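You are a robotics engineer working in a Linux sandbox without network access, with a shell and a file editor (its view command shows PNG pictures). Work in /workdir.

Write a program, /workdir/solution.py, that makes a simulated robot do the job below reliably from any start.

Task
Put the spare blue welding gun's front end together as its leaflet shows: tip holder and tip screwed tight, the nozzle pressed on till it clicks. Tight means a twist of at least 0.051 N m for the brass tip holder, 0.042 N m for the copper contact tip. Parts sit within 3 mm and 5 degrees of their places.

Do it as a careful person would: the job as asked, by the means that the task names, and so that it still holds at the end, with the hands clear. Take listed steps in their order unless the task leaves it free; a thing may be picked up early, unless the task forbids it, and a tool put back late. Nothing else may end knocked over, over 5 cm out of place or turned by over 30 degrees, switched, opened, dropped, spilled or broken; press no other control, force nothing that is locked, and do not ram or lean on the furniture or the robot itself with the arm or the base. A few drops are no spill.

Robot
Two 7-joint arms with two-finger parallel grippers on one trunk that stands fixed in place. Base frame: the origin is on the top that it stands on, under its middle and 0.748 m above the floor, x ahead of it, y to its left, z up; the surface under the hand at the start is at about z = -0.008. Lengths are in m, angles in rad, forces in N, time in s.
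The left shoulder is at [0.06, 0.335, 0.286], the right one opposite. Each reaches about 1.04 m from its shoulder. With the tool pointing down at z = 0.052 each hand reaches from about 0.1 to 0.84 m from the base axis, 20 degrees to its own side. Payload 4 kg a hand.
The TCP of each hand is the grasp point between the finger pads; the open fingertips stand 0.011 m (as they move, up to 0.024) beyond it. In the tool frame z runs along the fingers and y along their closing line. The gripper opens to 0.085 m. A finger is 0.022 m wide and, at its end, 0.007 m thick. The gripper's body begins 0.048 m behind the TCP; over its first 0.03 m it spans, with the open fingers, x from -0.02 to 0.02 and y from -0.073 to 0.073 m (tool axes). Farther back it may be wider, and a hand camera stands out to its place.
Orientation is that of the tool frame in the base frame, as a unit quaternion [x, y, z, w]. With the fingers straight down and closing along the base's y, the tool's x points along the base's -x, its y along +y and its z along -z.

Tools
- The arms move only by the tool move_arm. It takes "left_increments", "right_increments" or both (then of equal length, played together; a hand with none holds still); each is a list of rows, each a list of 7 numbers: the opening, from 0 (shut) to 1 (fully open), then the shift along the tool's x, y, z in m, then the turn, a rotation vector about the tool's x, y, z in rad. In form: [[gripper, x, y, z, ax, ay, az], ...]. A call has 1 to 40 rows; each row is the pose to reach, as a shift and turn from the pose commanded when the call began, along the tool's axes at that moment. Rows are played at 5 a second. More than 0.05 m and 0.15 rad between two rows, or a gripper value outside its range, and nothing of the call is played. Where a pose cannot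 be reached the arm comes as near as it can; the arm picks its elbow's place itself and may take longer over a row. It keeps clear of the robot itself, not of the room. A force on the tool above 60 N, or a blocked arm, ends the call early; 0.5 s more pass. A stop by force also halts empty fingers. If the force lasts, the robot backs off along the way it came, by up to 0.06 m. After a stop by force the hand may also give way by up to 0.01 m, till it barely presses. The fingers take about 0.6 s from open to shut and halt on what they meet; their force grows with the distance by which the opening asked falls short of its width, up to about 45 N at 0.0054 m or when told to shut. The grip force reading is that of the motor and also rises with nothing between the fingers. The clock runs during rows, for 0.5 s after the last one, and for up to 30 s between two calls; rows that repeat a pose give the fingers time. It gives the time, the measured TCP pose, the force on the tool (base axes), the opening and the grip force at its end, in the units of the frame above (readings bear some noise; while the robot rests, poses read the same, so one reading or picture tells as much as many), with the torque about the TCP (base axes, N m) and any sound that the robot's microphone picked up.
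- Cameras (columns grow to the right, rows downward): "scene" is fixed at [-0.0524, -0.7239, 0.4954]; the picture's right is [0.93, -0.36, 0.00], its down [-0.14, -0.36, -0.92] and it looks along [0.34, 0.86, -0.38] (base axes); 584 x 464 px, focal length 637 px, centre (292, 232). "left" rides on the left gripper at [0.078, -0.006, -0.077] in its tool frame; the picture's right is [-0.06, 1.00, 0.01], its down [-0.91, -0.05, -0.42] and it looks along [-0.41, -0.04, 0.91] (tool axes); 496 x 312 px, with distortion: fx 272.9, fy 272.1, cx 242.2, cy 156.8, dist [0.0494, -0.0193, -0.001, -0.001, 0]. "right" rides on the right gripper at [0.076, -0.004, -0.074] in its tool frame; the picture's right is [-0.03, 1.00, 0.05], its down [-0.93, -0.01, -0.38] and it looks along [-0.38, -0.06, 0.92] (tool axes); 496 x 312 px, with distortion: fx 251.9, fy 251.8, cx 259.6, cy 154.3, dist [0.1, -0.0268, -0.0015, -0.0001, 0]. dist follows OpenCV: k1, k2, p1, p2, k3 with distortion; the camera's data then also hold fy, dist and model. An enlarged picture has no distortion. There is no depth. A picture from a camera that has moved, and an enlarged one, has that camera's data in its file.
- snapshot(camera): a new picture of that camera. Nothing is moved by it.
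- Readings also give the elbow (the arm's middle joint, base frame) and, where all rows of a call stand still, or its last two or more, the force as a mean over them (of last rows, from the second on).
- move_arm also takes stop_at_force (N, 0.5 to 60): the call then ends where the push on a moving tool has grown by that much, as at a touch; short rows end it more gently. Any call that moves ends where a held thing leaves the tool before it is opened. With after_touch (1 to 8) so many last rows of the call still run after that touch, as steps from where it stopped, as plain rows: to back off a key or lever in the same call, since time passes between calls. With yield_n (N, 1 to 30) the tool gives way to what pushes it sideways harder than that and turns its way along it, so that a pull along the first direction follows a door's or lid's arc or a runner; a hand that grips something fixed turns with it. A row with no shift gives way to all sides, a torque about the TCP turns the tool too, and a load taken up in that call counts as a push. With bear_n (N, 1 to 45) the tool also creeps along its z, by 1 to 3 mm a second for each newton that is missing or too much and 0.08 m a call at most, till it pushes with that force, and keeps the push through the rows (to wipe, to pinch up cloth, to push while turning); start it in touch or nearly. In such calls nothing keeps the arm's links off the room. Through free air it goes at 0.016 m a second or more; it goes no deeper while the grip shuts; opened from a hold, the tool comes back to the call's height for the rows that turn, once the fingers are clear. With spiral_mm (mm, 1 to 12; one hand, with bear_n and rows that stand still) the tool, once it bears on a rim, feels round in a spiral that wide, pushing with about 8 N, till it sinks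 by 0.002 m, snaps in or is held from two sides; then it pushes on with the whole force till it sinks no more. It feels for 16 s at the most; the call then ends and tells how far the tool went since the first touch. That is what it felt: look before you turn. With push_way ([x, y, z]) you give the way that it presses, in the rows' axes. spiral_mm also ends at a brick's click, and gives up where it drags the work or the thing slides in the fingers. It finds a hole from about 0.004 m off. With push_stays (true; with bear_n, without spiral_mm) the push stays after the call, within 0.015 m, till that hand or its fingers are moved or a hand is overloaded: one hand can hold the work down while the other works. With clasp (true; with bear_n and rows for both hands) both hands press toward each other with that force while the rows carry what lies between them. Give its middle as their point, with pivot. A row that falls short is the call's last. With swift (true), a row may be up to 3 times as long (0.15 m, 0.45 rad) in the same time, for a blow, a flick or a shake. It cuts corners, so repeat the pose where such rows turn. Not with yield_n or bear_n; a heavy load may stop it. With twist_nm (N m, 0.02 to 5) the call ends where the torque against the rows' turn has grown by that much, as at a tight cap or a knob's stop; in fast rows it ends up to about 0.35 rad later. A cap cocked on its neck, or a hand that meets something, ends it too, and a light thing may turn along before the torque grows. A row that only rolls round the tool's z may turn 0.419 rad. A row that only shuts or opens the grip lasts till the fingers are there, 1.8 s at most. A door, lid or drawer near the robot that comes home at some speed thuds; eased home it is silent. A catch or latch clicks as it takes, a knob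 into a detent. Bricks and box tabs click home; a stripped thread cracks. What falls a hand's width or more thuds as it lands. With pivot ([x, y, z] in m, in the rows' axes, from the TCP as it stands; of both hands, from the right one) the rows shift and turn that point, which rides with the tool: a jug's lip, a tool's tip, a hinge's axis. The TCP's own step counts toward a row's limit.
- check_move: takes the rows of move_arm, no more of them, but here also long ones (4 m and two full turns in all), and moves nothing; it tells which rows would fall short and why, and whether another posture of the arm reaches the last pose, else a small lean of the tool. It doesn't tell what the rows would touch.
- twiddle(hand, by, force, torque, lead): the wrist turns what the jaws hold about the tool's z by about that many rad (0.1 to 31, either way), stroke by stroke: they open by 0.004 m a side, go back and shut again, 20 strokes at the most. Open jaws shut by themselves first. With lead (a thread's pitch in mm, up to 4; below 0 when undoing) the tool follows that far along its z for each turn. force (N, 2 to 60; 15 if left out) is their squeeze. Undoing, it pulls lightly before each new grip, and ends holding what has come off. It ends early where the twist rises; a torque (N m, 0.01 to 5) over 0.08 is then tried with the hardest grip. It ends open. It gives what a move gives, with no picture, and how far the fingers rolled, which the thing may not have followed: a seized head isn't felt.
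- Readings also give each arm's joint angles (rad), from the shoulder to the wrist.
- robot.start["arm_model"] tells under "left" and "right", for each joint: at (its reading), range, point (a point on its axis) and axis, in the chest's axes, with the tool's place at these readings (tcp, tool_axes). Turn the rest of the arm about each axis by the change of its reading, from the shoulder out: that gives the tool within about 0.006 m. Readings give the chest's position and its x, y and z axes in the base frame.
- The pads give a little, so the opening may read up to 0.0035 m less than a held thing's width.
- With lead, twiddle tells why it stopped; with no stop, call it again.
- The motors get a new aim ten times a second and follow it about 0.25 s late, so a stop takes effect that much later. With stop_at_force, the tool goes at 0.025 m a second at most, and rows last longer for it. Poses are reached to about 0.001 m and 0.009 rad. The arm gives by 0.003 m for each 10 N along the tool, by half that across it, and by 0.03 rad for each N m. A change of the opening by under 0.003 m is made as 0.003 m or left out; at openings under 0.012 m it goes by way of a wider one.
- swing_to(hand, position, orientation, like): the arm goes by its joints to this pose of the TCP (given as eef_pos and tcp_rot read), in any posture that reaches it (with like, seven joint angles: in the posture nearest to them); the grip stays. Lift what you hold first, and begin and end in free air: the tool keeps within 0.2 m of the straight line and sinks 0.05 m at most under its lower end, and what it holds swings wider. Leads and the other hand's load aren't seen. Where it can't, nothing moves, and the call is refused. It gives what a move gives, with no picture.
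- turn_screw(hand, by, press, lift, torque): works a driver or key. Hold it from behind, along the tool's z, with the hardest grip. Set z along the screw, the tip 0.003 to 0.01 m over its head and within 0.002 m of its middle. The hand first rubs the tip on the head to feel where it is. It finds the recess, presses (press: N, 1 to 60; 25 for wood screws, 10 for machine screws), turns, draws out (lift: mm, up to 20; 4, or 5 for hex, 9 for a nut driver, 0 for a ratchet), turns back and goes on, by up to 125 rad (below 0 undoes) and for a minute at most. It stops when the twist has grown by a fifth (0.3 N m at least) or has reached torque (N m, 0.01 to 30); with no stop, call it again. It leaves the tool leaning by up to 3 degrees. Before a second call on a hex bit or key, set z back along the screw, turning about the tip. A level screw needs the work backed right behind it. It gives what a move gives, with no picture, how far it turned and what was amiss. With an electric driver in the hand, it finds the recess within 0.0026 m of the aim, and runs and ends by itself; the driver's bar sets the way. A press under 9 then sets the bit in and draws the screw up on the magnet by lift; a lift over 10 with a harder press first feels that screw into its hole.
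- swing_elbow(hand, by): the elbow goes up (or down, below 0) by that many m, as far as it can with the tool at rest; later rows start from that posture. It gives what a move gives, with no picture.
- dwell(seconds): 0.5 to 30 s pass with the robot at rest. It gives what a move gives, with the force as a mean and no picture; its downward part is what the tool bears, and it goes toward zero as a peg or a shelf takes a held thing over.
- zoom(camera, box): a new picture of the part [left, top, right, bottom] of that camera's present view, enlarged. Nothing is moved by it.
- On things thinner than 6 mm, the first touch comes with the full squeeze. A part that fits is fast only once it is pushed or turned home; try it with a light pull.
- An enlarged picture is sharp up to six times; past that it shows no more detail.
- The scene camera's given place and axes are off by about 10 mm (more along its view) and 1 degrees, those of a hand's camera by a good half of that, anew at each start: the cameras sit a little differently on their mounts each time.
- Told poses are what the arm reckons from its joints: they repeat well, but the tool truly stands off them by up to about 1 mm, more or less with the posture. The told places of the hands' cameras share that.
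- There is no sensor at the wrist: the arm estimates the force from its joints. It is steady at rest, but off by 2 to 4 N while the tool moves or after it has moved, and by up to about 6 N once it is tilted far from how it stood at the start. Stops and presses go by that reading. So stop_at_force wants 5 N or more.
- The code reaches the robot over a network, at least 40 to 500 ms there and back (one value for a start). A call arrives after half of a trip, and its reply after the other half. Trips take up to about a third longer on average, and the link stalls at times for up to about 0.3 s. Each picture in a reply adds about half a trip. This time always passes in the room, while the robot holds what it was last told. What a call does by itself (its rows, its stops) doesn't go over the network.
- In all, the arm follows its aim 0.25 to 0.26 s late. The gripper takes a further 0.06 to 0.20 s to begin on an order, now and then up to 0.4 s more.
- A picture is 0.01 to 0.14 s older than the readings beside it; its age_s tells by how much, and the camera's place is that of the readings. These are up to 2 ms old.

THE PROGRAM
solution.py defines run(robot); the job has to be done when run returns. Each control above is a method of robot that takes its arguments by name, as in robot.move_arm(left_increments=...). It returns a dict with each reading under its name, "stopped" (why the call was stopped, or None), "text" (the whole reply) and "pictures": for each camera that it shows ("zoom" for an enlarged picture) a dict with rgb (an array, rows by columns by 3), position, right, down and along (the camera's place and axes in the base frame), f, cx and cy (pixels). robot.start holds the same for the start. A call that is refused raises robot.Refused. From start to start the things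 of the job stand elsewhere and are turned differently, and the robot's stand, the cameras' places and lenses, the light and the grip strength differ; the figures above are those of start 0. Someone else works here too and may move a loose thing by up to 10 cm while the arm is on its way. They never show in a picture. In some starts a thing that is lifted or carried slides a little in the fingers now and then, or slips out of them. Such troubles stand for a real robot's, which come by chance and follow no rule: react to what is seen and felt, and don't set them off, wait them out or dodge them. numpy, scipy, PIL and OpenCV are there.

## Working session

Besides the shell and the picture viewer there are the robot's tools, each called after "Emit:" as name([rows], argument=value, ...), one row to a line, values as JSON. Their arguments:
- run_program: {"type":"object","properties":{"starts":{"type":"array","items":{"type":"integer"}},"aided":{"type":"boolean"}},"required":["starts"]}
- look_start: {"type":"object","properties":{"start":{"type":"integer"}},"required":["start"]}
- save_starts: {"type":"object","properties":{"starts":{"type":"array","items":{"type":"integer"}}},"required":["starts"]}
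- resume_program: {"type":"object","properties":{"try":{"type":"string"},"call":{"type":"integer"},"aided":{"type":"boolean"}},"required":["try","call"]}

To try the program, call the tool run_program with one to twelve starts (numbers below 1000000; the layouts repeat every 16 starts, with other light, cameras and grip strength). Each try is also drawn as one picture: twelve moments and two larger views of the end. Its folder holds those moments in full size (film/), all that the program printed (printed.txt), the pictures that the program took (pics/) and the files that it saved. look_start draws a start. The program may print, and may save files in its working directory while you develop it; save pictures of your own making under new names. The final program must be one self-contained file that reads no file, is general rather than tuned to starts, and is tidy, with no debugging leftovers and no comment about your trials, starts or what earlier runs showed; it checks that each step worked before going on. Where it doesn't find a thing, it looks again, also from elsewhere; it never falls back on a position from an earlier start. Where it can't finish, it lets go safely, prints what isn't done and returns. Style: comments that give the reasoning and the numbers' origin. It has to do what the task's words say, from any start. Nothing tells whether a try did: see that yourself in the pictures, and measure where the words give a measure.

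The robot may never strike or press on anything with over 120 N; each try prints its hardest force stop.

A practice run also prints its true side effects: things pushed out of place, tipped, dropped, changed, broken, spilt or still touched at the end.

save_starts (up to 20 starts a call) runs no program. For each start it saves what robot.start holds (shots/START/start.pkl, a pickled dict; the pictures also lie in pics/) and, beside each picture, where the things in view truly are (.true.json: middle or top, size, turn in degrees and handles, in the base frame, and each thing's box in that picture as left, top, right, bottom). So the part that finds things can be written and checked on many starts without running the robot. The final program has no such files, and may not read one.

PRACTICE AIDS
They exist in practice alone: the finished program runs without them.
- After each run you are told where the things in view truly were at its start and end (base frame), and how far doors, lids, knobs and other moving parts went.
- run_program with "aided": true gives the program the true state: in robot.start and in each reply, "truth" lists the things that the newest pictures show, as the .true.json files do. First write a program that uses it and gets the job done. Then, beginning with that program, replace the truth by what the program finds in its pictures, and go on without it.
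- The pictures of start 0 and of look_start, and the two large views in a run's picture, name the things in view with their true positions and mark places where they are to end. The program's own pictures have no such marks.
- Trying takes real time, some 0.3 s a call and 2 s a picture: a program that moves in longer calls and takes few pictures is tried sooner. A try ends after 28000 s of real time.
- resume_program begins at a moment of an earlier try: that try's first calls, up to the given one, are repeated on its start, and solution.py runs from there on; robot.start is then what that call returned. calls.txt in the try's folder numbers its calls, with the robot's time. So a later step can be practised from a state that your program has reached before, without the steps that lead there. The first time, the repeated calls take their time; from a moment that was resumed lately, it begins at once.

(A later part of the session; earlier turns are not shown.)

```bash
cd /workdir && cat src/p1_base* src/p2_kit*
```

```text
"""Assemble the front end of the spare welding gun."""
import re
from dataclasses import dataclass, replace
from functools import cached_property
from itertools import product

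import cv2
import numpy as np
from scipy import ndimage
from scipy.spatial import ConvexHull, cKDTree
from scipy.spatial.transform import Rotation

MM = 1e-3
AHEAD, _, UP = np.eye(3)


class Trouble(Exception):
    """A step did not work out; the text says what was seen or felt."""


class Lost(Trouble):
    """The part isn't where it was taken to be; place is where to look for it first."""

    def __init__(self, text, place):
        super().__init__(text)
        self.place = place


# ---------------------------------------------------------------- geometry

def unit(v):
    return v / np.maximum(np.linalg.norm(v, axis=-1, keepdims=True), 1e-12)


def turn(vector):
    return Rotation.from_rotvec(vector).as_matrix()


def turn_vector(matrix):
    return Rotation.from_matrix(matrix).as_rotvec()


def heading(angle):
    """Level unit vector(s) at this azimuth."""
    angle = np.asarray(angle, float)
    return np.stack([np.cos(angle), np.sin(angle), 0 * angle], -1)


def azimuth_of(v):
    return np.arctan2(v[1], v[0])


def angle_between(a, b):
    return np.arccos(np.clip(unit(a) @ unit(b), -1, 1))


def frame_round(axis):
    """Some right-handed frame whose z is the axis."""
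    x = unit(np.cross([0, 1.0, 0] if abs(axis[2]) > 0.9 else UP, axis))
    return np.c_[x, np.cross(axis, x), axis]


def axes_near(axis, reach, step):
    """The axis tilted by up to reach to all sides."""
    return turn(grid(span(reach, step), span(reach, step), [0]) @ frame_round(axis).T) @ axis


def tool_frame(azimuth, lean=0.0):
    """Fingers down, the camera's side toward azimuth; lean > 0 lifts that side."""
    return turn(UP * azimuth) @ turn([0, -lean, 0]) @ np.diag([1.0, -1.0, -1.0])


def grid(*ranges):
    """All combinations of the given values, one per row."""
    return np.stack(np.meshgrid(*ranges, indexing='ij'), -1).reshape(-1, len(ranges)).astype(float)


def span(reach, step):
    """Values from -reach to reach that include zero."""
    count = int(round(reach / step))
    return np.arange(-count, count + 1) * step


def sample(image, uv):
    """Bilinear look-up at any array of pixel places; zero outside the image."""
    flat = np.nan_to_num(np.asarray(uv, np.float32).reshape(-1, 2), nan=-9.0)
    rows = np.vstack([flat, np.zeros((-len(flat) % 1024 or 1024, 2), np.float32)])
    values = cv2.remap(image, rows.reshape(-1, 1024, 2), None, cv2.INTER_LINEAR)
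    return values.reshape(-1, *image.shape[2:])[:len(flat)].reshape(*np.shape(uv)[:-1], *image.shape[2:])


@dataclass(frozen=True)
class Pose:
    """Where a turned part is: the middle of its lower end, and its axis from there."""
    foot: np.ndarray
    axis: np.ndarray

    def at(self, height):
        return self.foot + self.axis * height

    def seen_from(self, position, rotation):
        return Pose((self.foot - position) @ rotation, self.axis @ rotation)

    def carried_by(self, position, rotation):
        return Pose(position + rotation @ self.foot, rotation @ self.axis)


class Solid:
    """A turned body, given by (radius, height) corners of its outside and of its bore."""

    def __init__(self, outer, bore=(), scale=MM):
        self.outer = np.array(outer, float) * scale
        self.bore = np.array(bore, float).reshape(-1, 2) * scale
        self.radius = self.outer[:, 0].max()
        self.height = self.outer[-1, 1]

    def scaled(self, factor):
        return Solid(self.outer, self.bore, factor)

    def radius_at(self, height):
        return np.interp(height, self.outer[:, 1], self.outer[:, 0], left=0, right=0)

    def _hides(self, points, eye):
        steps = np.r_[np.arange(0.3, 4, 0.3), np.arange(4, 60, 1.5)] * MM
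        ray = points[:, None] + steps[None, :, None] * unit(eye - points)[:, None]
        r, z, skin = np.hypot(ray[..., 0], ray[..., 1]), ray[..., 2], 0.03 * MM
        inside = (r < self.radius_at(z) - skin) & (z > self.outer[0, 1] + skin) & (z < self.height - skin)
        if len(self.bore):
            inside &= r > np.interp(z, self.bore[:, 1], self.bore[:, 0], left=0, right=0) + skin
        return inside.any(1)

    def outline(self, eye, step=0.6 * MM):
        """Points and tangents of the rims and flanks that an eye sees, all in the body's frame."""
        points, tangents = [], []
        for r, z in np.vstack([self.outer, self.bore]):
            out = heading(np.linspace(0, 2 * np.pi, int(2 * np.pi * r / step) + 1, endpoint=False))
            points.append(out * r + UP * z)
            tangents.append(np.cross(UP, out))
        for (r0, z0), (r1, z1) in zip(self.outer, self.outer[1:]):
            slope = (r1 - r0) / max(z1 - z0, 1e-9)
            graze = (r0 + slope * (eye[2] - z0)) / max(np.hypot(*eye[:2]), 1e-9)
            if z1 - z0 > 1.6 * MM and abs(graze) < 1:
                rise = np.arange(step / 2, z1 - z0, step)[:, None]
                for out in heading(azimuth_of(eye) + np.array([-1, 1]) * np.arccos(graze)):
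                    points.append(out * (r0 + slope * rise) + UP * (z0 + rise))
                    tangents.append(np.tile(out * slope + UP, (len(rise), 1)))
        points, tangents = np.vstack(points), np.vstack(tangents)
        shown = ~self._hides(points, eye)
        return points[shown], tangents[shown]

    def placed_outline(self, pose, eye):
        frame = frame_round(pose.axis)
        points, tangents = self.outline((eye - pose.foot) @ frame)
        return pose.foot + points @ frame.T, tangents @ frame.T

    def wall(self, pose):
        """Points in the middle of the wall: from any side, the picture shows the body's colour there."""
        heights = np.linspace(0.25, 0.95, 5) * self.height
        inner = np.interp(heights, self.bore[:, 1], self.bore[:, 0]) if len(self.bore) else 0
        radii = (self.radius_at(heights) + inner) / 2
        points = radii[:, None, None] * heading(np.arange(12) * np.pi / 6) + heights[:, None, None] * UP
        return pose.foot + points.reshape(-1, 3) @ frame_round(pose.axis).T

    def crown(self, pose):
        """Points on the side of a ring that faces up."""
        if pose.axis[2] < 0.7:
            return pose.at(np.linspace(0.15, 0.85, 24)[:, None] * self.height) + UP * self.radius
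        circle = heading(np.arange(24) * np.pi / 12) @ frame_round(pose.axis).T
        return pose.at(self.height) + circle * (self.outer[-1, 0] + self.bore[-1, 0]) / 2

    def middle_height(self, rise):
        """How high its middle is when it rests on a floor and its axis has this upward part."""
        return (self.outer[:, 0] * np.sqrt(max(1 - rise ** 2, 0)) - (self.outer[:, 1] - self.height / 2) * rise).max()

    @cached_property
    def templates(self):
        """Outline points and tangents for eyes over +x, every 5 degrees from the axis.

        Each has 64 points, spread evenly as that eye sees them and sorted round the middle.
        """
        table = []
        for angle in np.radians(np.arange(2.5, 180, 5)):
            middle, facing = UP * self.height / 2, turn([0, angle, 0])
            points, tangents = self.outline(middle + 0.3 * facing[:, 2])
            flat = (points - middle) @ facing[:, :2]
            gaps = np.where(np.linalg.norm(tangents @ facing[:, :2], axis=1) > 0.3, np.inf, 0)
            picked = []
            for _ in range(64):
                picked.append(gaps.argmax())
                gaps = np.minimum(gaps, np.linalg.norm(flat - flat[picked[-1]], axis=1))
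            picked.sort(key=lambda index: azimuth_of(flat[index]))
            table.append((points[picked], tangents[picked]))
        return np.array(table, np.float32)


# ---------------------------------------------------------------- pictures

class View:
    """An undistorted picture with its camera's pose."""

    def __init__(self, picture, position, rotation, grey):
        self.rgb, self.grey = picture['rgb'], grey
        self.f, self.centre = picture['f'], np.array([picture['cx'], picture['cy']]) - 0.5
        self.size = np.array(self.rgb.shape[1::-1])
        self.position, self.rotation = position, rotation
        self._fields = {}

    def cut(self, row):
        self.rgb = self.rgb[:int(row)]
        self.size[1] = len(self.rgb)

    @cached_property
    def tints(self):
        """Lightness, redness and yellowness: logarithms, against the grey of the finger pads."""
        logs = np.log(cv2.GaussianBlur(self.rgb.astype(np.float32), (0, 0), 1.0) / self.grey + 0.08)
        return (logs @ np.array([[1 / 3, 1 / 3, 1 / 3], [1, -1, 0], [0, 1, -1]]).T).astype(np.float32)

    @cached_property
    def slopes(self):
        """Gradients of brightness and two colour differences, in units of the picture's grain."""
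        mix = np.array([[1 / 3, 1 / 3, 1 / 3], [1, -1, 0], [0.5, 0.5, -1]], np.float32)
        image = cv2.GaussianBlur(self.rgb.astype(np.float32) @ mix.T, (0, 0), 1.0)
        gx, gy = cv2.Sobel(image, -1, 1, 0) / 8, cv2.Sobel(image, -1, 0, 1) / 8
        fine = gx - cv2.GaussianBlur(gx, (0, 0), 3.0)
        grain = np.maximum(1.48 * np.median(np.abs(fine), axis=(0, 1)), [0.35, 0.2, 0.2]).astype(np.float32)
        return gx / grain, gy / grain

    def edge_field(self, blur):
        """Edge direction as a doubled angle; its length nears 1 on any edge well over the grain."""
        blur = max(0.5, round(2 * blur) / 2)
        if blur not in self._fields:
            gx, gy = self.slopes
            xx, yy, xy = (cv2.GaussianBlur((a * b).sum(2), (0, 0), 0.6) for a, b in ((gx, gx), (gy, gy), (gx, gy)))
            # Dividing by the strongest edge nearby keeps the ridge of a glaring edge as thin as any other.
            level = cv2.dilate(xx + yy, np.ones((5, 5), np.uint8)) + 30
            field = cv2.GaussianBlur(np.dstack([xx - yy, 2 * xy]) / level[..., None], (0, 0), blur)
            self._fields[blur] = field * np.float32(np.hypot(1.1, blur) / 1.1)
        return self._fields[blur]

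    def project(self, points):
        seen = (points - self.position) @ self.rotation
        return self.centre + self.f * seen[..., :2] / np.maximum(seen[..., 2:], 1e-3)

    def shows(self, points, margin=0.0):
        uv = self.project(points)
        return ((uv > margin) & (uv < self.size - 1 - margin)).all(-1)

    def rays(self, uv):
        uv = np.asarray(uv, float)
        return np.concatenate([(uv - self.centre) / self.f, np.ones_like(uv[..., :1])], -1) @ self.rotation.T

    def on_level(self, uv, z):
        """Where the rays of these pixels meet the level plane at z."""
        rays = self.rays(uv)
        return self.position + rays * ((z - self.position[2]) / np.minimum(rays[..., 2], -1e-3))[..., None]

    def pixels_per_metre(self, point):
        return self.f / max((point - self.position) @ self.rotation[:, 2], 0.02)

    def normals(self, points, tangents):
        along = unit(self.project(points + 1e-4 * tangents) - self.project(points))
        return np.stack([-along[..., 1], along[..., 0]], -1)

    def agreement(self, uv, normals, blur):
        """For each pixel place: about 1 on an edge with that normal, 0 on none, -1 on one across it."""
        field = sample(self.edge_field(blur), uv)
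        nx, ny = normals[..., 0], normals[..., 1]
        return np.clip(field[..., 0] * (nx * nx - ny * ny) + field[..., 1] * 2 * nx * ny, -1, 1)

    def nearest_edges(self, uv, normals, reach):
        """Distance along each normal to the likeliest edge within about reach pixels, and its weight."""
        steps = np.arange(-np.ceil(reach) - 1, np.ceil(reach) + 1.1, 0.5)
        places = uv[:, None] + steps[None, :, None] * normals[:, None]
        gx, gy = (sample(slope, places) for slope in self.slopes)
        nx, ny = normals[:, None, :1], normals[:, None, 1:]
        across = np.linalg.norm(gx * nx + gy * ny, axis=2)
        along = np.linalg.norm(gy * nx - gx * ny, axis=2)
        middle = across[:, 2:-2]
        peak = (middle >= across[:, 1:-3]) & (middle > across[:, 3:-1])
        peak &= (middle > 4) & (middle > 1.5 * along[:, 2:-2])
        merit = peak * np.sqrt(middle) * np.exp(-(steps[2:-2] / reach) ** 2)
        row, best = np.arange(len(uv)), merit.argmax(1) + 2
        before, top, after = (across[row, best + k] for k in (-2, 0, 2))
        offset = steps[best] + np.clip(0.5 * (after - before) / np.maximum(2 * top - before - after, 1e-6), -0.5, 0.5)
        return offset, peak.any(1) * np.minimum(top / 15, 1)


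def in_all(views, points, margin):
    return np.all([view.shows(points, margin) for view in views], 0)


def outline_scores(solid, view, feet, axes, slack):
    """How well the picture's edges follow the solid at many poses at once (0 to 1); slack is in m."""
    axes = np.broadcast_to(axes, feet.shape)
    toward = unit(view.position - feet - axes * solid.height / 2)
    side = unit(np.cross(axes, toward))
    frames = (np.stack([np.cross(side, axes), side, axes], 1) @ view.rotation).astype(np.float32)
    origins = ((feet - view.position) @ view.rotation).astype(np.float32)
    bins = np.minimum(np.degrees(np.arccos(np.clip((toward * axes).sum(1), -1, 1))) // 5, 35).astype(int)
    blur = slack * view.pixels_per_metre(feet.mean(0))
    scores = []
    for k in range(0, len(feet), 2000):
        batch = slice(k, k + 2000)
        points = solid.templates[bins[batch], 0] @ frames[batch] + origins[batch, None]
        tangents = solid.templates[bins[batch], 1] @ frames[batch]
        flat = points[..., :2] / np.maximum(points[..., 2:], 1e-3)
        along = unit(tangents[..., :2] - flat * tangents[..., 2:])
        normals = np.stack([-along[..., 1], along[..., 0]], -1)
        sectors = view.agreement(view.centre + view.f * flat, normals, blur).reshape(-1, 8, 8).mean(2)
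        # A thing that is there has edges all round; a chance fit has them on one or two sides.
        scores.append(sectors.mean(1) - 0.5 * sectors.std(1))
    return np.concatenate(scores)


def best_pose(solid, views, middles, axes, slack):
    """Of all these middles with all these axes, the pose whose outline fits the views best, and its score."""
    axes, middles = np.repeat(axes, len(middles), 0), np.tile(middles, (len(axes), 1))
    feet = middles - axes * solid.height / 2
    scores = np.mean([outline_scores(solid, view, feet, axes, slack) for view in views], 0)
    best = scores.argmax()
    return Pose(feet[best], axes[best]), float(scores[best])


def peaks(places, scores, apart, count):
    """Indices of the highest scores whose places lie that far apart."""
    scores, picked = np.array(scores, float), []
    while len(picked) < count and len(scores) and scores.max() > -np.inf:
        picked.append(scores.argmax())
        scores[np.linalg.norm((places - places[picked[-1]])[:, :2], axis=1) < apart] = -np.inf
    return picked


def fit_edges(outline_of, views, spread, reaches):
    """Robust least squares of a model's outline on the pictures' edges.

    outline_of(x, view) gives the outline's points and tangents for parameters x, and a function that
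    moves these points by a small change of x. x starts at zero and is held there as loosely as spread
    says. reaches (m) are the search widths of the rounds. Gives x and the share of the outline that
    lies on edges.
    """
    spread = np.array(spread, float)
    x = np.zeros(len(spread))
    for reach in reaches:
        stiffness, pull, supports = np.eye(len(x)), -x / spread, []
        for view in views:
            points, tangents, moved = outline_of(x, view)
            uv, normals = view.project(points), view.normals(points, tangents)
            pixels = max(reach * view.pixels_per_metre(points.mean(0)), 1.5)
            offset, weight = view.nearest_edges(uv, normals, pixels)
            shown = max(view.shows(points, 2).sum(), len(points) / 5)
            supports.append(np.sum((weight > 0) & (np.abs(offset) < 0.6 * pixels)) / shown)
            # Neighbouring points err alike, so ten of them count as one measurement good to a pixel.
            weight = 0.1 * weight / (1 + (3 * offset / pixels) ** 2) * 10 / pixels
            rates = np.array([((view.project(moved(step)) - uv) * normals).sum(1) * 1e3
                              for step in np.diag(spread) * 1e-3])
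            stiffness += (rates * weight) @ rates.T
            pull += (rates * weight) @ offset
        x = x + np.linalg.solve(stiffness, pull) * spread
    return x, float(np.mean(supports))


FINE = np.array([1.0, 0.7, 0.5, 0.35, 0.25, 0.2, 0.2]) * MM


def fit_solid(solid, views, pose, shift=(3 * MM,) * 3, tilt=1e-6, size=1e-6, above=-1.0, flanks=True):
    """Refine a pose on the edges. Gives the pose, the size factor and the share of outline found.

    shift, tilt and size say how free each is. Only the outline above that height on the solid counts,
    and without flanks only its rims.
    """
    sideways = frame_round(pose.axis)[:, :2]

    def pose_of(x):
        axis = turn(sideways @ x[3:5]) @ pose.axis
        return Pose(pose.at(solid.height / 2) + x[:3] - axis * solid.height / 2 * (1 + x[5]), axis)

    def outline_of(x, view):
        points, tangents = solid.scaled(1 + x[5]).placed_outline(pose_of(x), view.position)
        counted = ((points - pose_of(x).foot) @ pose.axis > above) & (flanks | (np.abs(tangents @ pose.axis) < 0.5))
        points, tangents = points[counted], tangents[counted]
        arms = points - pose.at(solid.height / 2) - x[:3]
        return points, tangents, lambda d: points + d[:3] + np.cross(sideways @ d[3:5], arms) + d[5] * arms

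    x, support = fit_edges(outline_of, views, [*shift, tilt, tilt, size], FINE)
    return pose_of(x), 1 + x[5], support


# ---------------------------------------------------------------- the kit
# Profiles are in mm, measured in enlarged pictures. The whole kit comes a few percent larger or
# smaller; that one factor is measured on the gun's neck. Heights on the gun count from its flange.

NECK = Solid([(12.43, -4), (12.43, 0), (5.92, 0), (5.92, 38.8), (4.7, 40.3), (3.93, 40.3), (3.93, 47.4), (3, 49)])
FLANGE_HEIGHT = 115.4 * MM
BOARD_SIDE, BOARD_HEIGHT, PLATE_HEIGHT = 150 * MM, 14 * MM, 5 * MM
PEG, MIDDLE_PEG, PEG_PITCH = Solid([(5, 0), (5, 6)]), Solid([(3.4, 0), (3.4, 6)]), 50 * MM


def ring(outer, bore, height):
    return Solid([(outer - 0.4, 0), (outer, 0.4), (outer, height - 0.4), (outer - 0.4, height)],
                 [(bore + 0.8, 0), (bore, 0.8), (bore, height - 0.8), (bore + 0.8, height)])


@dataclass(frozen=True, eq=False)
class Part:
    name: str
    solid: Solid
    colour: tuple          # ranges of its lightness, redness and yellowness; see View.tints
    seat: float            # height of its foot on the gun when it is home
    flank: tuple           # the straight stretch of its side that the pads may hold
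    keep: float = -9.0     # the pads stay above this height on it, clear of its collar and of the gun
    widest: tuple = ()     # a stretch that the pads may hold in any way, just to move it
    proud: float = 0.0     # how much higher than home it rests before it is screwed or pressed
    reversible: bool = False
    coiled: bool = False
    ceramic: bool = False
    clicks: bool = False
    sunk: float = 0.0      # how deep it stands in the board
    pitch: float = 0.0     # of its thread, mm
    torque: float = 0.0    # to tighten it with, N m

    def scaled(self, factor):
        mm = factor * MM
        return replace(self, solid=self.solid.scaled(factor), seat=self.seat * mm, proud=self.proud * mm,
                       flank=tuple(h * mm for h in self.flank), widest=tuple(h * mm for h in self.widest),
                       keep=self.keep * mm, sunk=self.sunk * mm)

    def floor(self, pose):
        """The height of what it rests on in this pose."""
        return skin(self.solid, pose)[:, 2].min() + self.sunk * (pose.axis[2] > 0.7)


# In the leaflet's order. The torques are twice the least that counts as tight, as the arm only
# estimates them; the holder gets the higher one, so that tightening the tip doesn't move it.
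KIT = (
    Part('heat shield', ring(13.5, 6.4, 14), ((-1.3, 0.6), (-0.07, 0.05), (-0.16, 0.05)),
         seat=0, flank=(0.5, 13.5), reversible=True),
    Part('insulator', ring(9.5, 6.4, 12), ((-1.2, 0.6), (0.65, 1.4), (-0.25, 0.55)),
         seat=14, flank=(0.5, 11.5), reversible=True),
    Part('spring', Solid([(8.7, 0), (8.7, 13)], [(6.8, 0), (6.8, 13)]), ((-0.5, 0.9), (-0.04, 0.15), (-0.1, 0.17)),
         seat=26, flank=(0.5, 12.5), reversible=True, coiled=True),
    Part('tip holder', Solid([(9.5, 0), (9.5, 3.5), (9, 4), (6.4, 4), (6.4, 27), (5.45, 28)],
                             [(5, 0), (4.2, 0.8), (3.3, 27.3), (3.95, 28)]), ((-0.8, 1.7), (0, 0.38), (0.42, 1.8)),
         seat=40.5, flank=(5, 26.5), keep=6.5, widest=(0, 3.5), proud=5.2, pitch=1.25, torque=0.11),
    Part('diffuser', ring(9.7, 7, 20), ((0.7, 2), (-0.05, 0.05), (-0.1, 0.07)),
         seat=44.5, flank=(0.5, 19.5), reversible=True, ceramic=True),
    Part('contact tip', Solid([(2.2, 0), (3, 0.8), (3, 7), (5, 7), (5, 25.7), (2.8, 31)]),
         ((-1.1, 1.2), (0.42, 1.1), (0.3, 2)),
         seat=61.4, flank=(8, 25.5), keep=8, widest=(7, 25.5), proud=3.7, sunk=7, pitch=1.0, torque=0.085),
    Part('nozzle', Solid([(12.5, 0), (12.5, 58.5), (9.25, 81)], [(10, 0), (10, 58), (7.25, 81)]),
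         ((-0.9, 1.8), (-0.06, 0.38), (-0.12, 0.7)),
         seat=14, flank=(22, 58), keep=18, widest=(0.5, 40), proud=14.6, clicks=True),
)


def stacked(base, part, height):
    """The outside of base with a part slipped over it, its foot at that height."""
    low, high = height + part.sunk, height + part.solid.height
    own = part.solid.outer[part.solid.outer[:, 1] >= part.sunk - 1e-6] + [0, height]
    corners = [base.outer[base.outer[:, 1] < low - 0.05 * MM], [[base.radius_at(low - 0.05 * MM), low]], own]
    if base.height > high + 0.5 * MM:
        corners += [[[base.radius_at(high + 0.05 * MM), high]], base.outer[base.outer[:, 1] > high + 0.05 * MM]]
        bore = base.bore
    else:
        bore = part.solid.bore[-2:] + [0, height]
    corners = np.vstack(corners)
    return Solid(corners[corners[:, 0] > 0], bore, 1.0)
```

```bash
cd /workdir && cat src/p3_hand* 
```

```text
# ---------------------------------------------------------------- the hands
FULL_OPENING = 85 * MM
WRIST = 0.31    # from the TCP back to the joint that bends the wrist


def fingertip(width):
    """How far the fingertips stand beyond the TCP: they swing on 57 mm links, 24 mm out at the most."""
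    return 24.2 * MM - 57.2 * MM + np.sqrt((57.2 * MM) ** 2 - (width / 2 - 5.75 * MM) ** 2)


def pad_outline(width):
    """The pads' straight edges that face the hand's camera, in the tool frame.

    The corners (mm from the inner face and from the fingertip) were measured in enlarged pictures:
    the grey flank's four sides, then the rubber's end and its far side.
    """
    flank = [(11.7, 1.53, -38.1), (11.44, 1.58, -3.8), (11.44, 6.64, -3.8), (11.7, 6.59, -38.1)]
    edges = [(flank[k - 1], flank[k], 24 if k % 2 else 12) for k in range(4)]
    edges += [((11.42, 0.02, -0.56), (-10.44, 0.02, -0.72), 16), ((-10.42, 0.02, -4), (-10.16, -0.03, -38.2), 24)]
    points = np.vstack([a + np.linspace(0.12, 0.88, n)[:, None] * np.subtract(b, a) for a, b, n in edges])
    points = points * MM + [0, width / 2, fingertip(width)]
    tangents = np.vstack([np.tile(unit(np.subtract(b, a)), (n, 1)) for a, b, n in edges])
    return np.vstack([points, points * [1, -1, 1]]), np.vstack([tangents, tangents * [1, -1, 1]])


def told_camera(picture):
    left, _, right = np.linalg.svd(np.c_[picture['right'], picture['down'], picture['along']])
    return np.array(picture['position']), left @ right


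class Link:
    """The robot, its latest readings, and the sounds that it has picked up."""

    def __init__(self, robot):
        self.robot, self.readings, self.sounds = robot, robot.start, ''

    def call(self, control, **arguments):
        try:
            self.readings = getattr(self.robot, control)(**arguments)
        except self.robot.Refused as refusal:
            raise Trouble(f'{control} was refused: {refusal}') from None
        self.sounds += str(self.readings.get('heard') or '')
        return self.readings


class Hand:
    """One arm with its gripper and camera."""

    def __init__(self, link, name):
        self.link, self.name = link, name
        start = link.robot.start
        model, chest = start['arm_model'][name], np.array(start['chest axes'])
        self.rest, self.limits = np.array(model['at']), np.array(model['range'])
        self.joint_points = start['chest position'] + np.array(model['point']) @ chest
        self.joint_axes = unit(np.array(model['axis']) @ chest)
        self.rest_pose = (start['chest position'] + np.array(model['tcp']) @ chest,
                          (np.array(model['tool_axes']) @ chest).T)
        self.shoulder, self.denied = self.joint_points[1], []    # denied: poses that the arm failed to get to
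        self.opening, self.aim, self.load, self.grey = self.width, self.pose, None, np.ones(3)
        self.lens = start['pictures'].get(name) or link.robot.snapshot(camera=name)['pictures'][name]
        position, rotation = self.pose
        eye, axes = told_camera(self.lens)
        self.told_mount = self.mount = ((eye - position) @ rotation, rotation.T @ axes)

    def reading(self, key):
        return np.array(self.link.readings[f'{self.name}_{key}'], float)

    @property
    def pose(self):
        return self.reading('eef_pos'), Rotation.from_quat(self.reading('tcp_rot')).as_matrix()

    @property
    def width(self):
        return float(self.reading('width'))

    # -- kinematics

    def forward(self, joints):
        """The TCP's pose at these joint angles, and each joint's point and axis."""
        rotation, shift, points, axes = np.eye(3), np.zeros(3), [], []
        turns = turn(self.joint_axes * (joints - self.rest)[:, None])
        for point, axis, joint_turn in zip(self.joint_points, self.joint_axes, turns):
            points.append(rotation @ point + shift)
            axes.append(rotation @ axis)
            shift = shift + rotation @ (point - joint_turn @ point)
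            rotation = rotation @ joint_turn
        return rotation @ self.rest_pose[0] + shift, rotation @ self.rest_pose[1], np.array(points), np.array(axes)

    def posture(self, position, rotation, margin=0.08, near=None):
        """Joint angles for a pose with the elbow straight up, or None where a joint nears its limit.

        Always taking this posture keeps the elbow off the bench, and makes the arm's own error,
        which changes with the posture, the same when it looks at a place and when it works there.
        near: the angles that the arm comes from. The last joint then stops short of its limit and
        leaves the tool a little rolled; driven on against that limit, the arm would drop its elbow.
        """
        joints = near
        if near is None:
            wrist = position - WRIST * rotation[:, 2] - self.shoulder
            joints = np.array([azimuth_of(wrist) * self.joint_axes[0, 2], 0.4, 0, 1.7, 0, 1.0, 0])
            _, now, _, axes = self.forward(joints)
            joints[6] = np.arctan2(np.cross(now[:, 0], rotation[:, 0]) @ axes[6], now[:, 0] @ rotation[:, 0])
        for _ in range(30):
            place, now, points, axes = self.forward(joints)
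            error = np.r_[position - place, 0.3 * turn_vector(rotation @ now.T)]
            if np.abs(error).max() < 0.2 * MM:
                if near is not None:
                    joints = np.r_[joints[:6], np.clip(joints[6], *0.98 * self.limits[6])]
                joints = (joints + np.pi) % (2 * np.pi) - np.pi
                inside = (joints > self.limits[:, 0] + margin) & (joints < self.limits[:, 1] - margin)
                return joints if inside.all() else None
            rates = np.r_[np.cross(axes, place - points).T, 0.3 * axes.T]
            rates[:, 2] = 0
            step = rates.T @ np.linalg.solve(rates @ rates.T + 1e-4 * np.eye(6), error)
            joints = joints + step / max(1, 2 * np.abs(step).max())
        return None

    def boxes(self, width, between=0.0):
        """The hand's bulk in the tool frame, one box a row: x and y limits, front z, and the room wished.

        From the fingertips back: pads, their backing, inner links, knuckles, outer links, palm, the
        gripper's base, the box opposite the camera, the camera and the wrist (mm, from pictures).
        Every box runs back to the wrist joint, so it also covers the way in along the fingers.
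        between is the width that stays free between the pads as they close.
        """
        half, inner, (x, y, z) = width / 2 / MM, between / 2 / MM, self.mount[0] / MM
        fingers = [(-11, 11, *sorted((side * inner, side * (half + thick))), front, wish)
                   for thick, front, wish in ((7, 24.2, 3), (13, 18, 4)) for side in (-1, 1)]
        even = [(20, half + 22, -6, 8), (14, half + 32, -14, 10), (20, half + 42, -27, 12), (21, 73, -42, 12),
                (40, 40, -96, 15)]
        odd = [(-54, 0, -35, 35, -78, 15), (0, x + 24, y - 20, y + 20, z + 3, 15), (-50, 80, -50, 50, -130, 20)]
        return np.array(fingers + [(-a, a, -b, b, front, wish) for a, b, front, wish in even] + odd) * MM

    # -- motion

    def rows_to(self, position, rotation, step, hold):
        here, axes = self.aim
        change = np.r_[(position - here) @ axes, turn_vector(axes.T @ rotation)]
        count = max(1, np.linalg.norm(change[:3]) / step, np.linalg.norm(change[3:]) / 0.13)
        count = min(int(np.ceil(count)), 40 - hold)
        grip = float(np.clip(self.opening / FULL_OPENING, 0, 1))
        return [[grip, *(change * min(k / count, 1)).tolist()] for k in range(1, count + hold + 1)]

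    def move(self, position=None, rotation=None, opening=None, step=25 * MM, hold=1, **options):
        """Go in a straight line. Rows count from the commanded pose, so that is what is kept track of."""
        position = self.aim[0] if position is None else np.array(position, float)
        rotation = self.aim[1] if rotation is None else rotation
        if opening is not None:
            self.opening = opening
        rows = self.rows_to(position, rotation, step, hold)
        reply = self.link.call('move_arm', **{f'{self.name}_increments': rows}, **options)
        strayed = np.linalg.norm(self.pose[0] - position) > 5 * MM
        self.aim = self.pose if reply['stopped'] or strayed or 'bear_n' in options else (position, rotation)
        self.check_load()
        return reply

    def stages(self, first, last):
        """Postures that lead from the first to the last, so near each other that the tool goes almost straight.

        A plain swing would bulge far ahead, toward the wall; these are drawn back to where its ends are.
        """
        def front(joints):
            place, axes = self.forward(joints)[:2]
            return place[0] + max(-WRIST * axes[0, 2], 0)

        stages = np.linspace(first, last, int(np.abs(last - first)[:6].max() / 0.75) + 2)
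        # Nearer than 0.45 m the hand would not get past its own shoulder.
        limit = max(front(first), front(last), 0.45)
        for joints in stages[1:-1]:
            place, axes = self.forward(joints)[:2]
            drawn = self.posture(place - AHEAD * max(front(joints) - limit, 0), axes, 0.0, joints)
            if drawn is not None and np.abs(drawn - joints).max() < 1.2:
                joints[:] = drawn
        return stages

    def swing(self, goal):
        """Go by the joints to these angles."""
        for joints in self.stages(self.reading('joint angles'), goal)[1:]:
            place, axes = self.forward(joints)[:2]
            reply = self.link.call('swing_to', hand=self.name, position=place.tolist(), like=joints.tolist(),
                                   orientation=Rotation.from_matrix(axes).as_quat().tolist())
            self.aim = self.pose if reply['stopped'] else (place, axes)
            self.check_load()
            if np.linalg.norm(self.pose[0] - place) > 10 * MM:
                raise Trouble('the arm was stopped on its way')

    def check_load(self):
        if self.load and self.width < self.opening + 1.2 * MM:
            self.load = None
            raise Lost('it slipped out of the fingers', self.pose[0])

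    # -- camera

    def camera_at(self, position, rotation):
        return position + rotation @ self.mount[0], rotation @ self.mount[1]

    def stand_off(self, target, rotation, distance, row=-0.2):
        """The TCP position from which the camera sees target, a little off its axis, away from the fingers."""
        eye, axes = self.camera_at(np.zeros(3), rotation)
        return target - eye - distance * axes @ unit(np.array([0, row, 1.0]))

    def look(self, target, reach, fingers=True):
        """A picture that shows at least reach (m) all round target, as far as the lens allows.

        Without fingers it is cut off where they begin.
        """
        eye, axes = self.camera_at(*self.pose)
        seen, size = (target - eye) @ axes, np.array(self.lens['rgb'].shape[1::-1], float)
        half = size / 2 * np.clip(2 * reach * self.lens['f'] / seen[2] / size[1], 1 / 6, 1)
        middle = np.array([self.lens['cx'], self.lens['cy']]) + self.lens['f'] * seen[:2] / seen[2]
        middle = np.clip(middle, half, size - half)
        box = [*(middle - half).tolist(), *(middle + half).tolist()]
        picture = self.link.robot.zoom(camera=self.name, box=box)['pictures']['zoom']
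        eye, axes = told_camera(picture)
        rotation = axes @ self.told_mount[1].T
        position = eye - rotation @ self.told_mount[0]
        view = View(picture, *self.camera_at(position, rotation), self.grey)
        if not fingers:
            view.cut(view.project(position + pad_outline(self.width)[0] @ rotation.T)[:, 1].min() - 0.025 * view.f)
        return view

    def calibrate(self):
        """Find the camera's true seat, and its colour cast, from its view of the grey finger pads.

        The told seat is off by a centimetre or two, but the parts have under a millimetre of play.
        Tells whether the pads' outline was found.
        """
        views = {}
        for width, reach in ((20 * MM, 30 * MM), (50 * MM, 34 * MM), (FULL_OPENING, 50 * MM)):
            self.move(opening=width, hold=5)
            views[self.look(self.pose[0] + self.pose[1] @ [0.005, 0, 0.005], reach)] = self.width
        mount, support = fit_mount(views, self.told_mount)
        if support > 0.7:
            view, width = next(iter(views.items()))
            self.mount = view.position, view.rotation = mount
            flanks = grid([11 * MM], np.array([-1, 1]) * (width / 2 + 4 * MM), np.arange(-8, 18) * MM)
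            self.grey = np.median(sample(view.rgb.astype(np.float32), view.project(flanks[view.shows(flanks)])), 0)
        return support > 0.7


def fit_mount(views, told):
    """The camera's pose in the tool frame that lays the pads' outline on these views (view: opening)."""
    eye, axes = told
    for shifts, blur in ((grid(span(30, 1.5), span(24, 1), span(48, 2)), 2.5),
                         (grid(span(5, 0.5), span(1, 0.25), span(10, 0.5)), 1.0)):
        eyes, total = eye + shifts * MM, 0
        for view, width in views.items():
            view.position, view.rotation = eye, axes
            points, tangents = (a[::4] for a in pad_outline(width))
            uv = view.project(points + (eye - eyes)[:, None])
            total = total + view.agreement(uv, view.normals(points, tangents), blur).mean(1)
        eye = eyes[total.argmax()]
    for view in views:
        view.position = eye

    def outline_of(x, view):
        points, tangents = (a @ turn(x[3:]).T for a in pad_outline(views[view]))
        return points + x[:3], tangents, lambda d: points + x[:3] + d[:3] + np.cross(d[3:], points)

    x, support = fit_edges(outline_of, views, [5 * MM] * 3 + [0.03] * 3, FINE)
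    return ((eye - x[:3]) @ turn(x[3:]), turn(x[3:]).T @ axes), support
```

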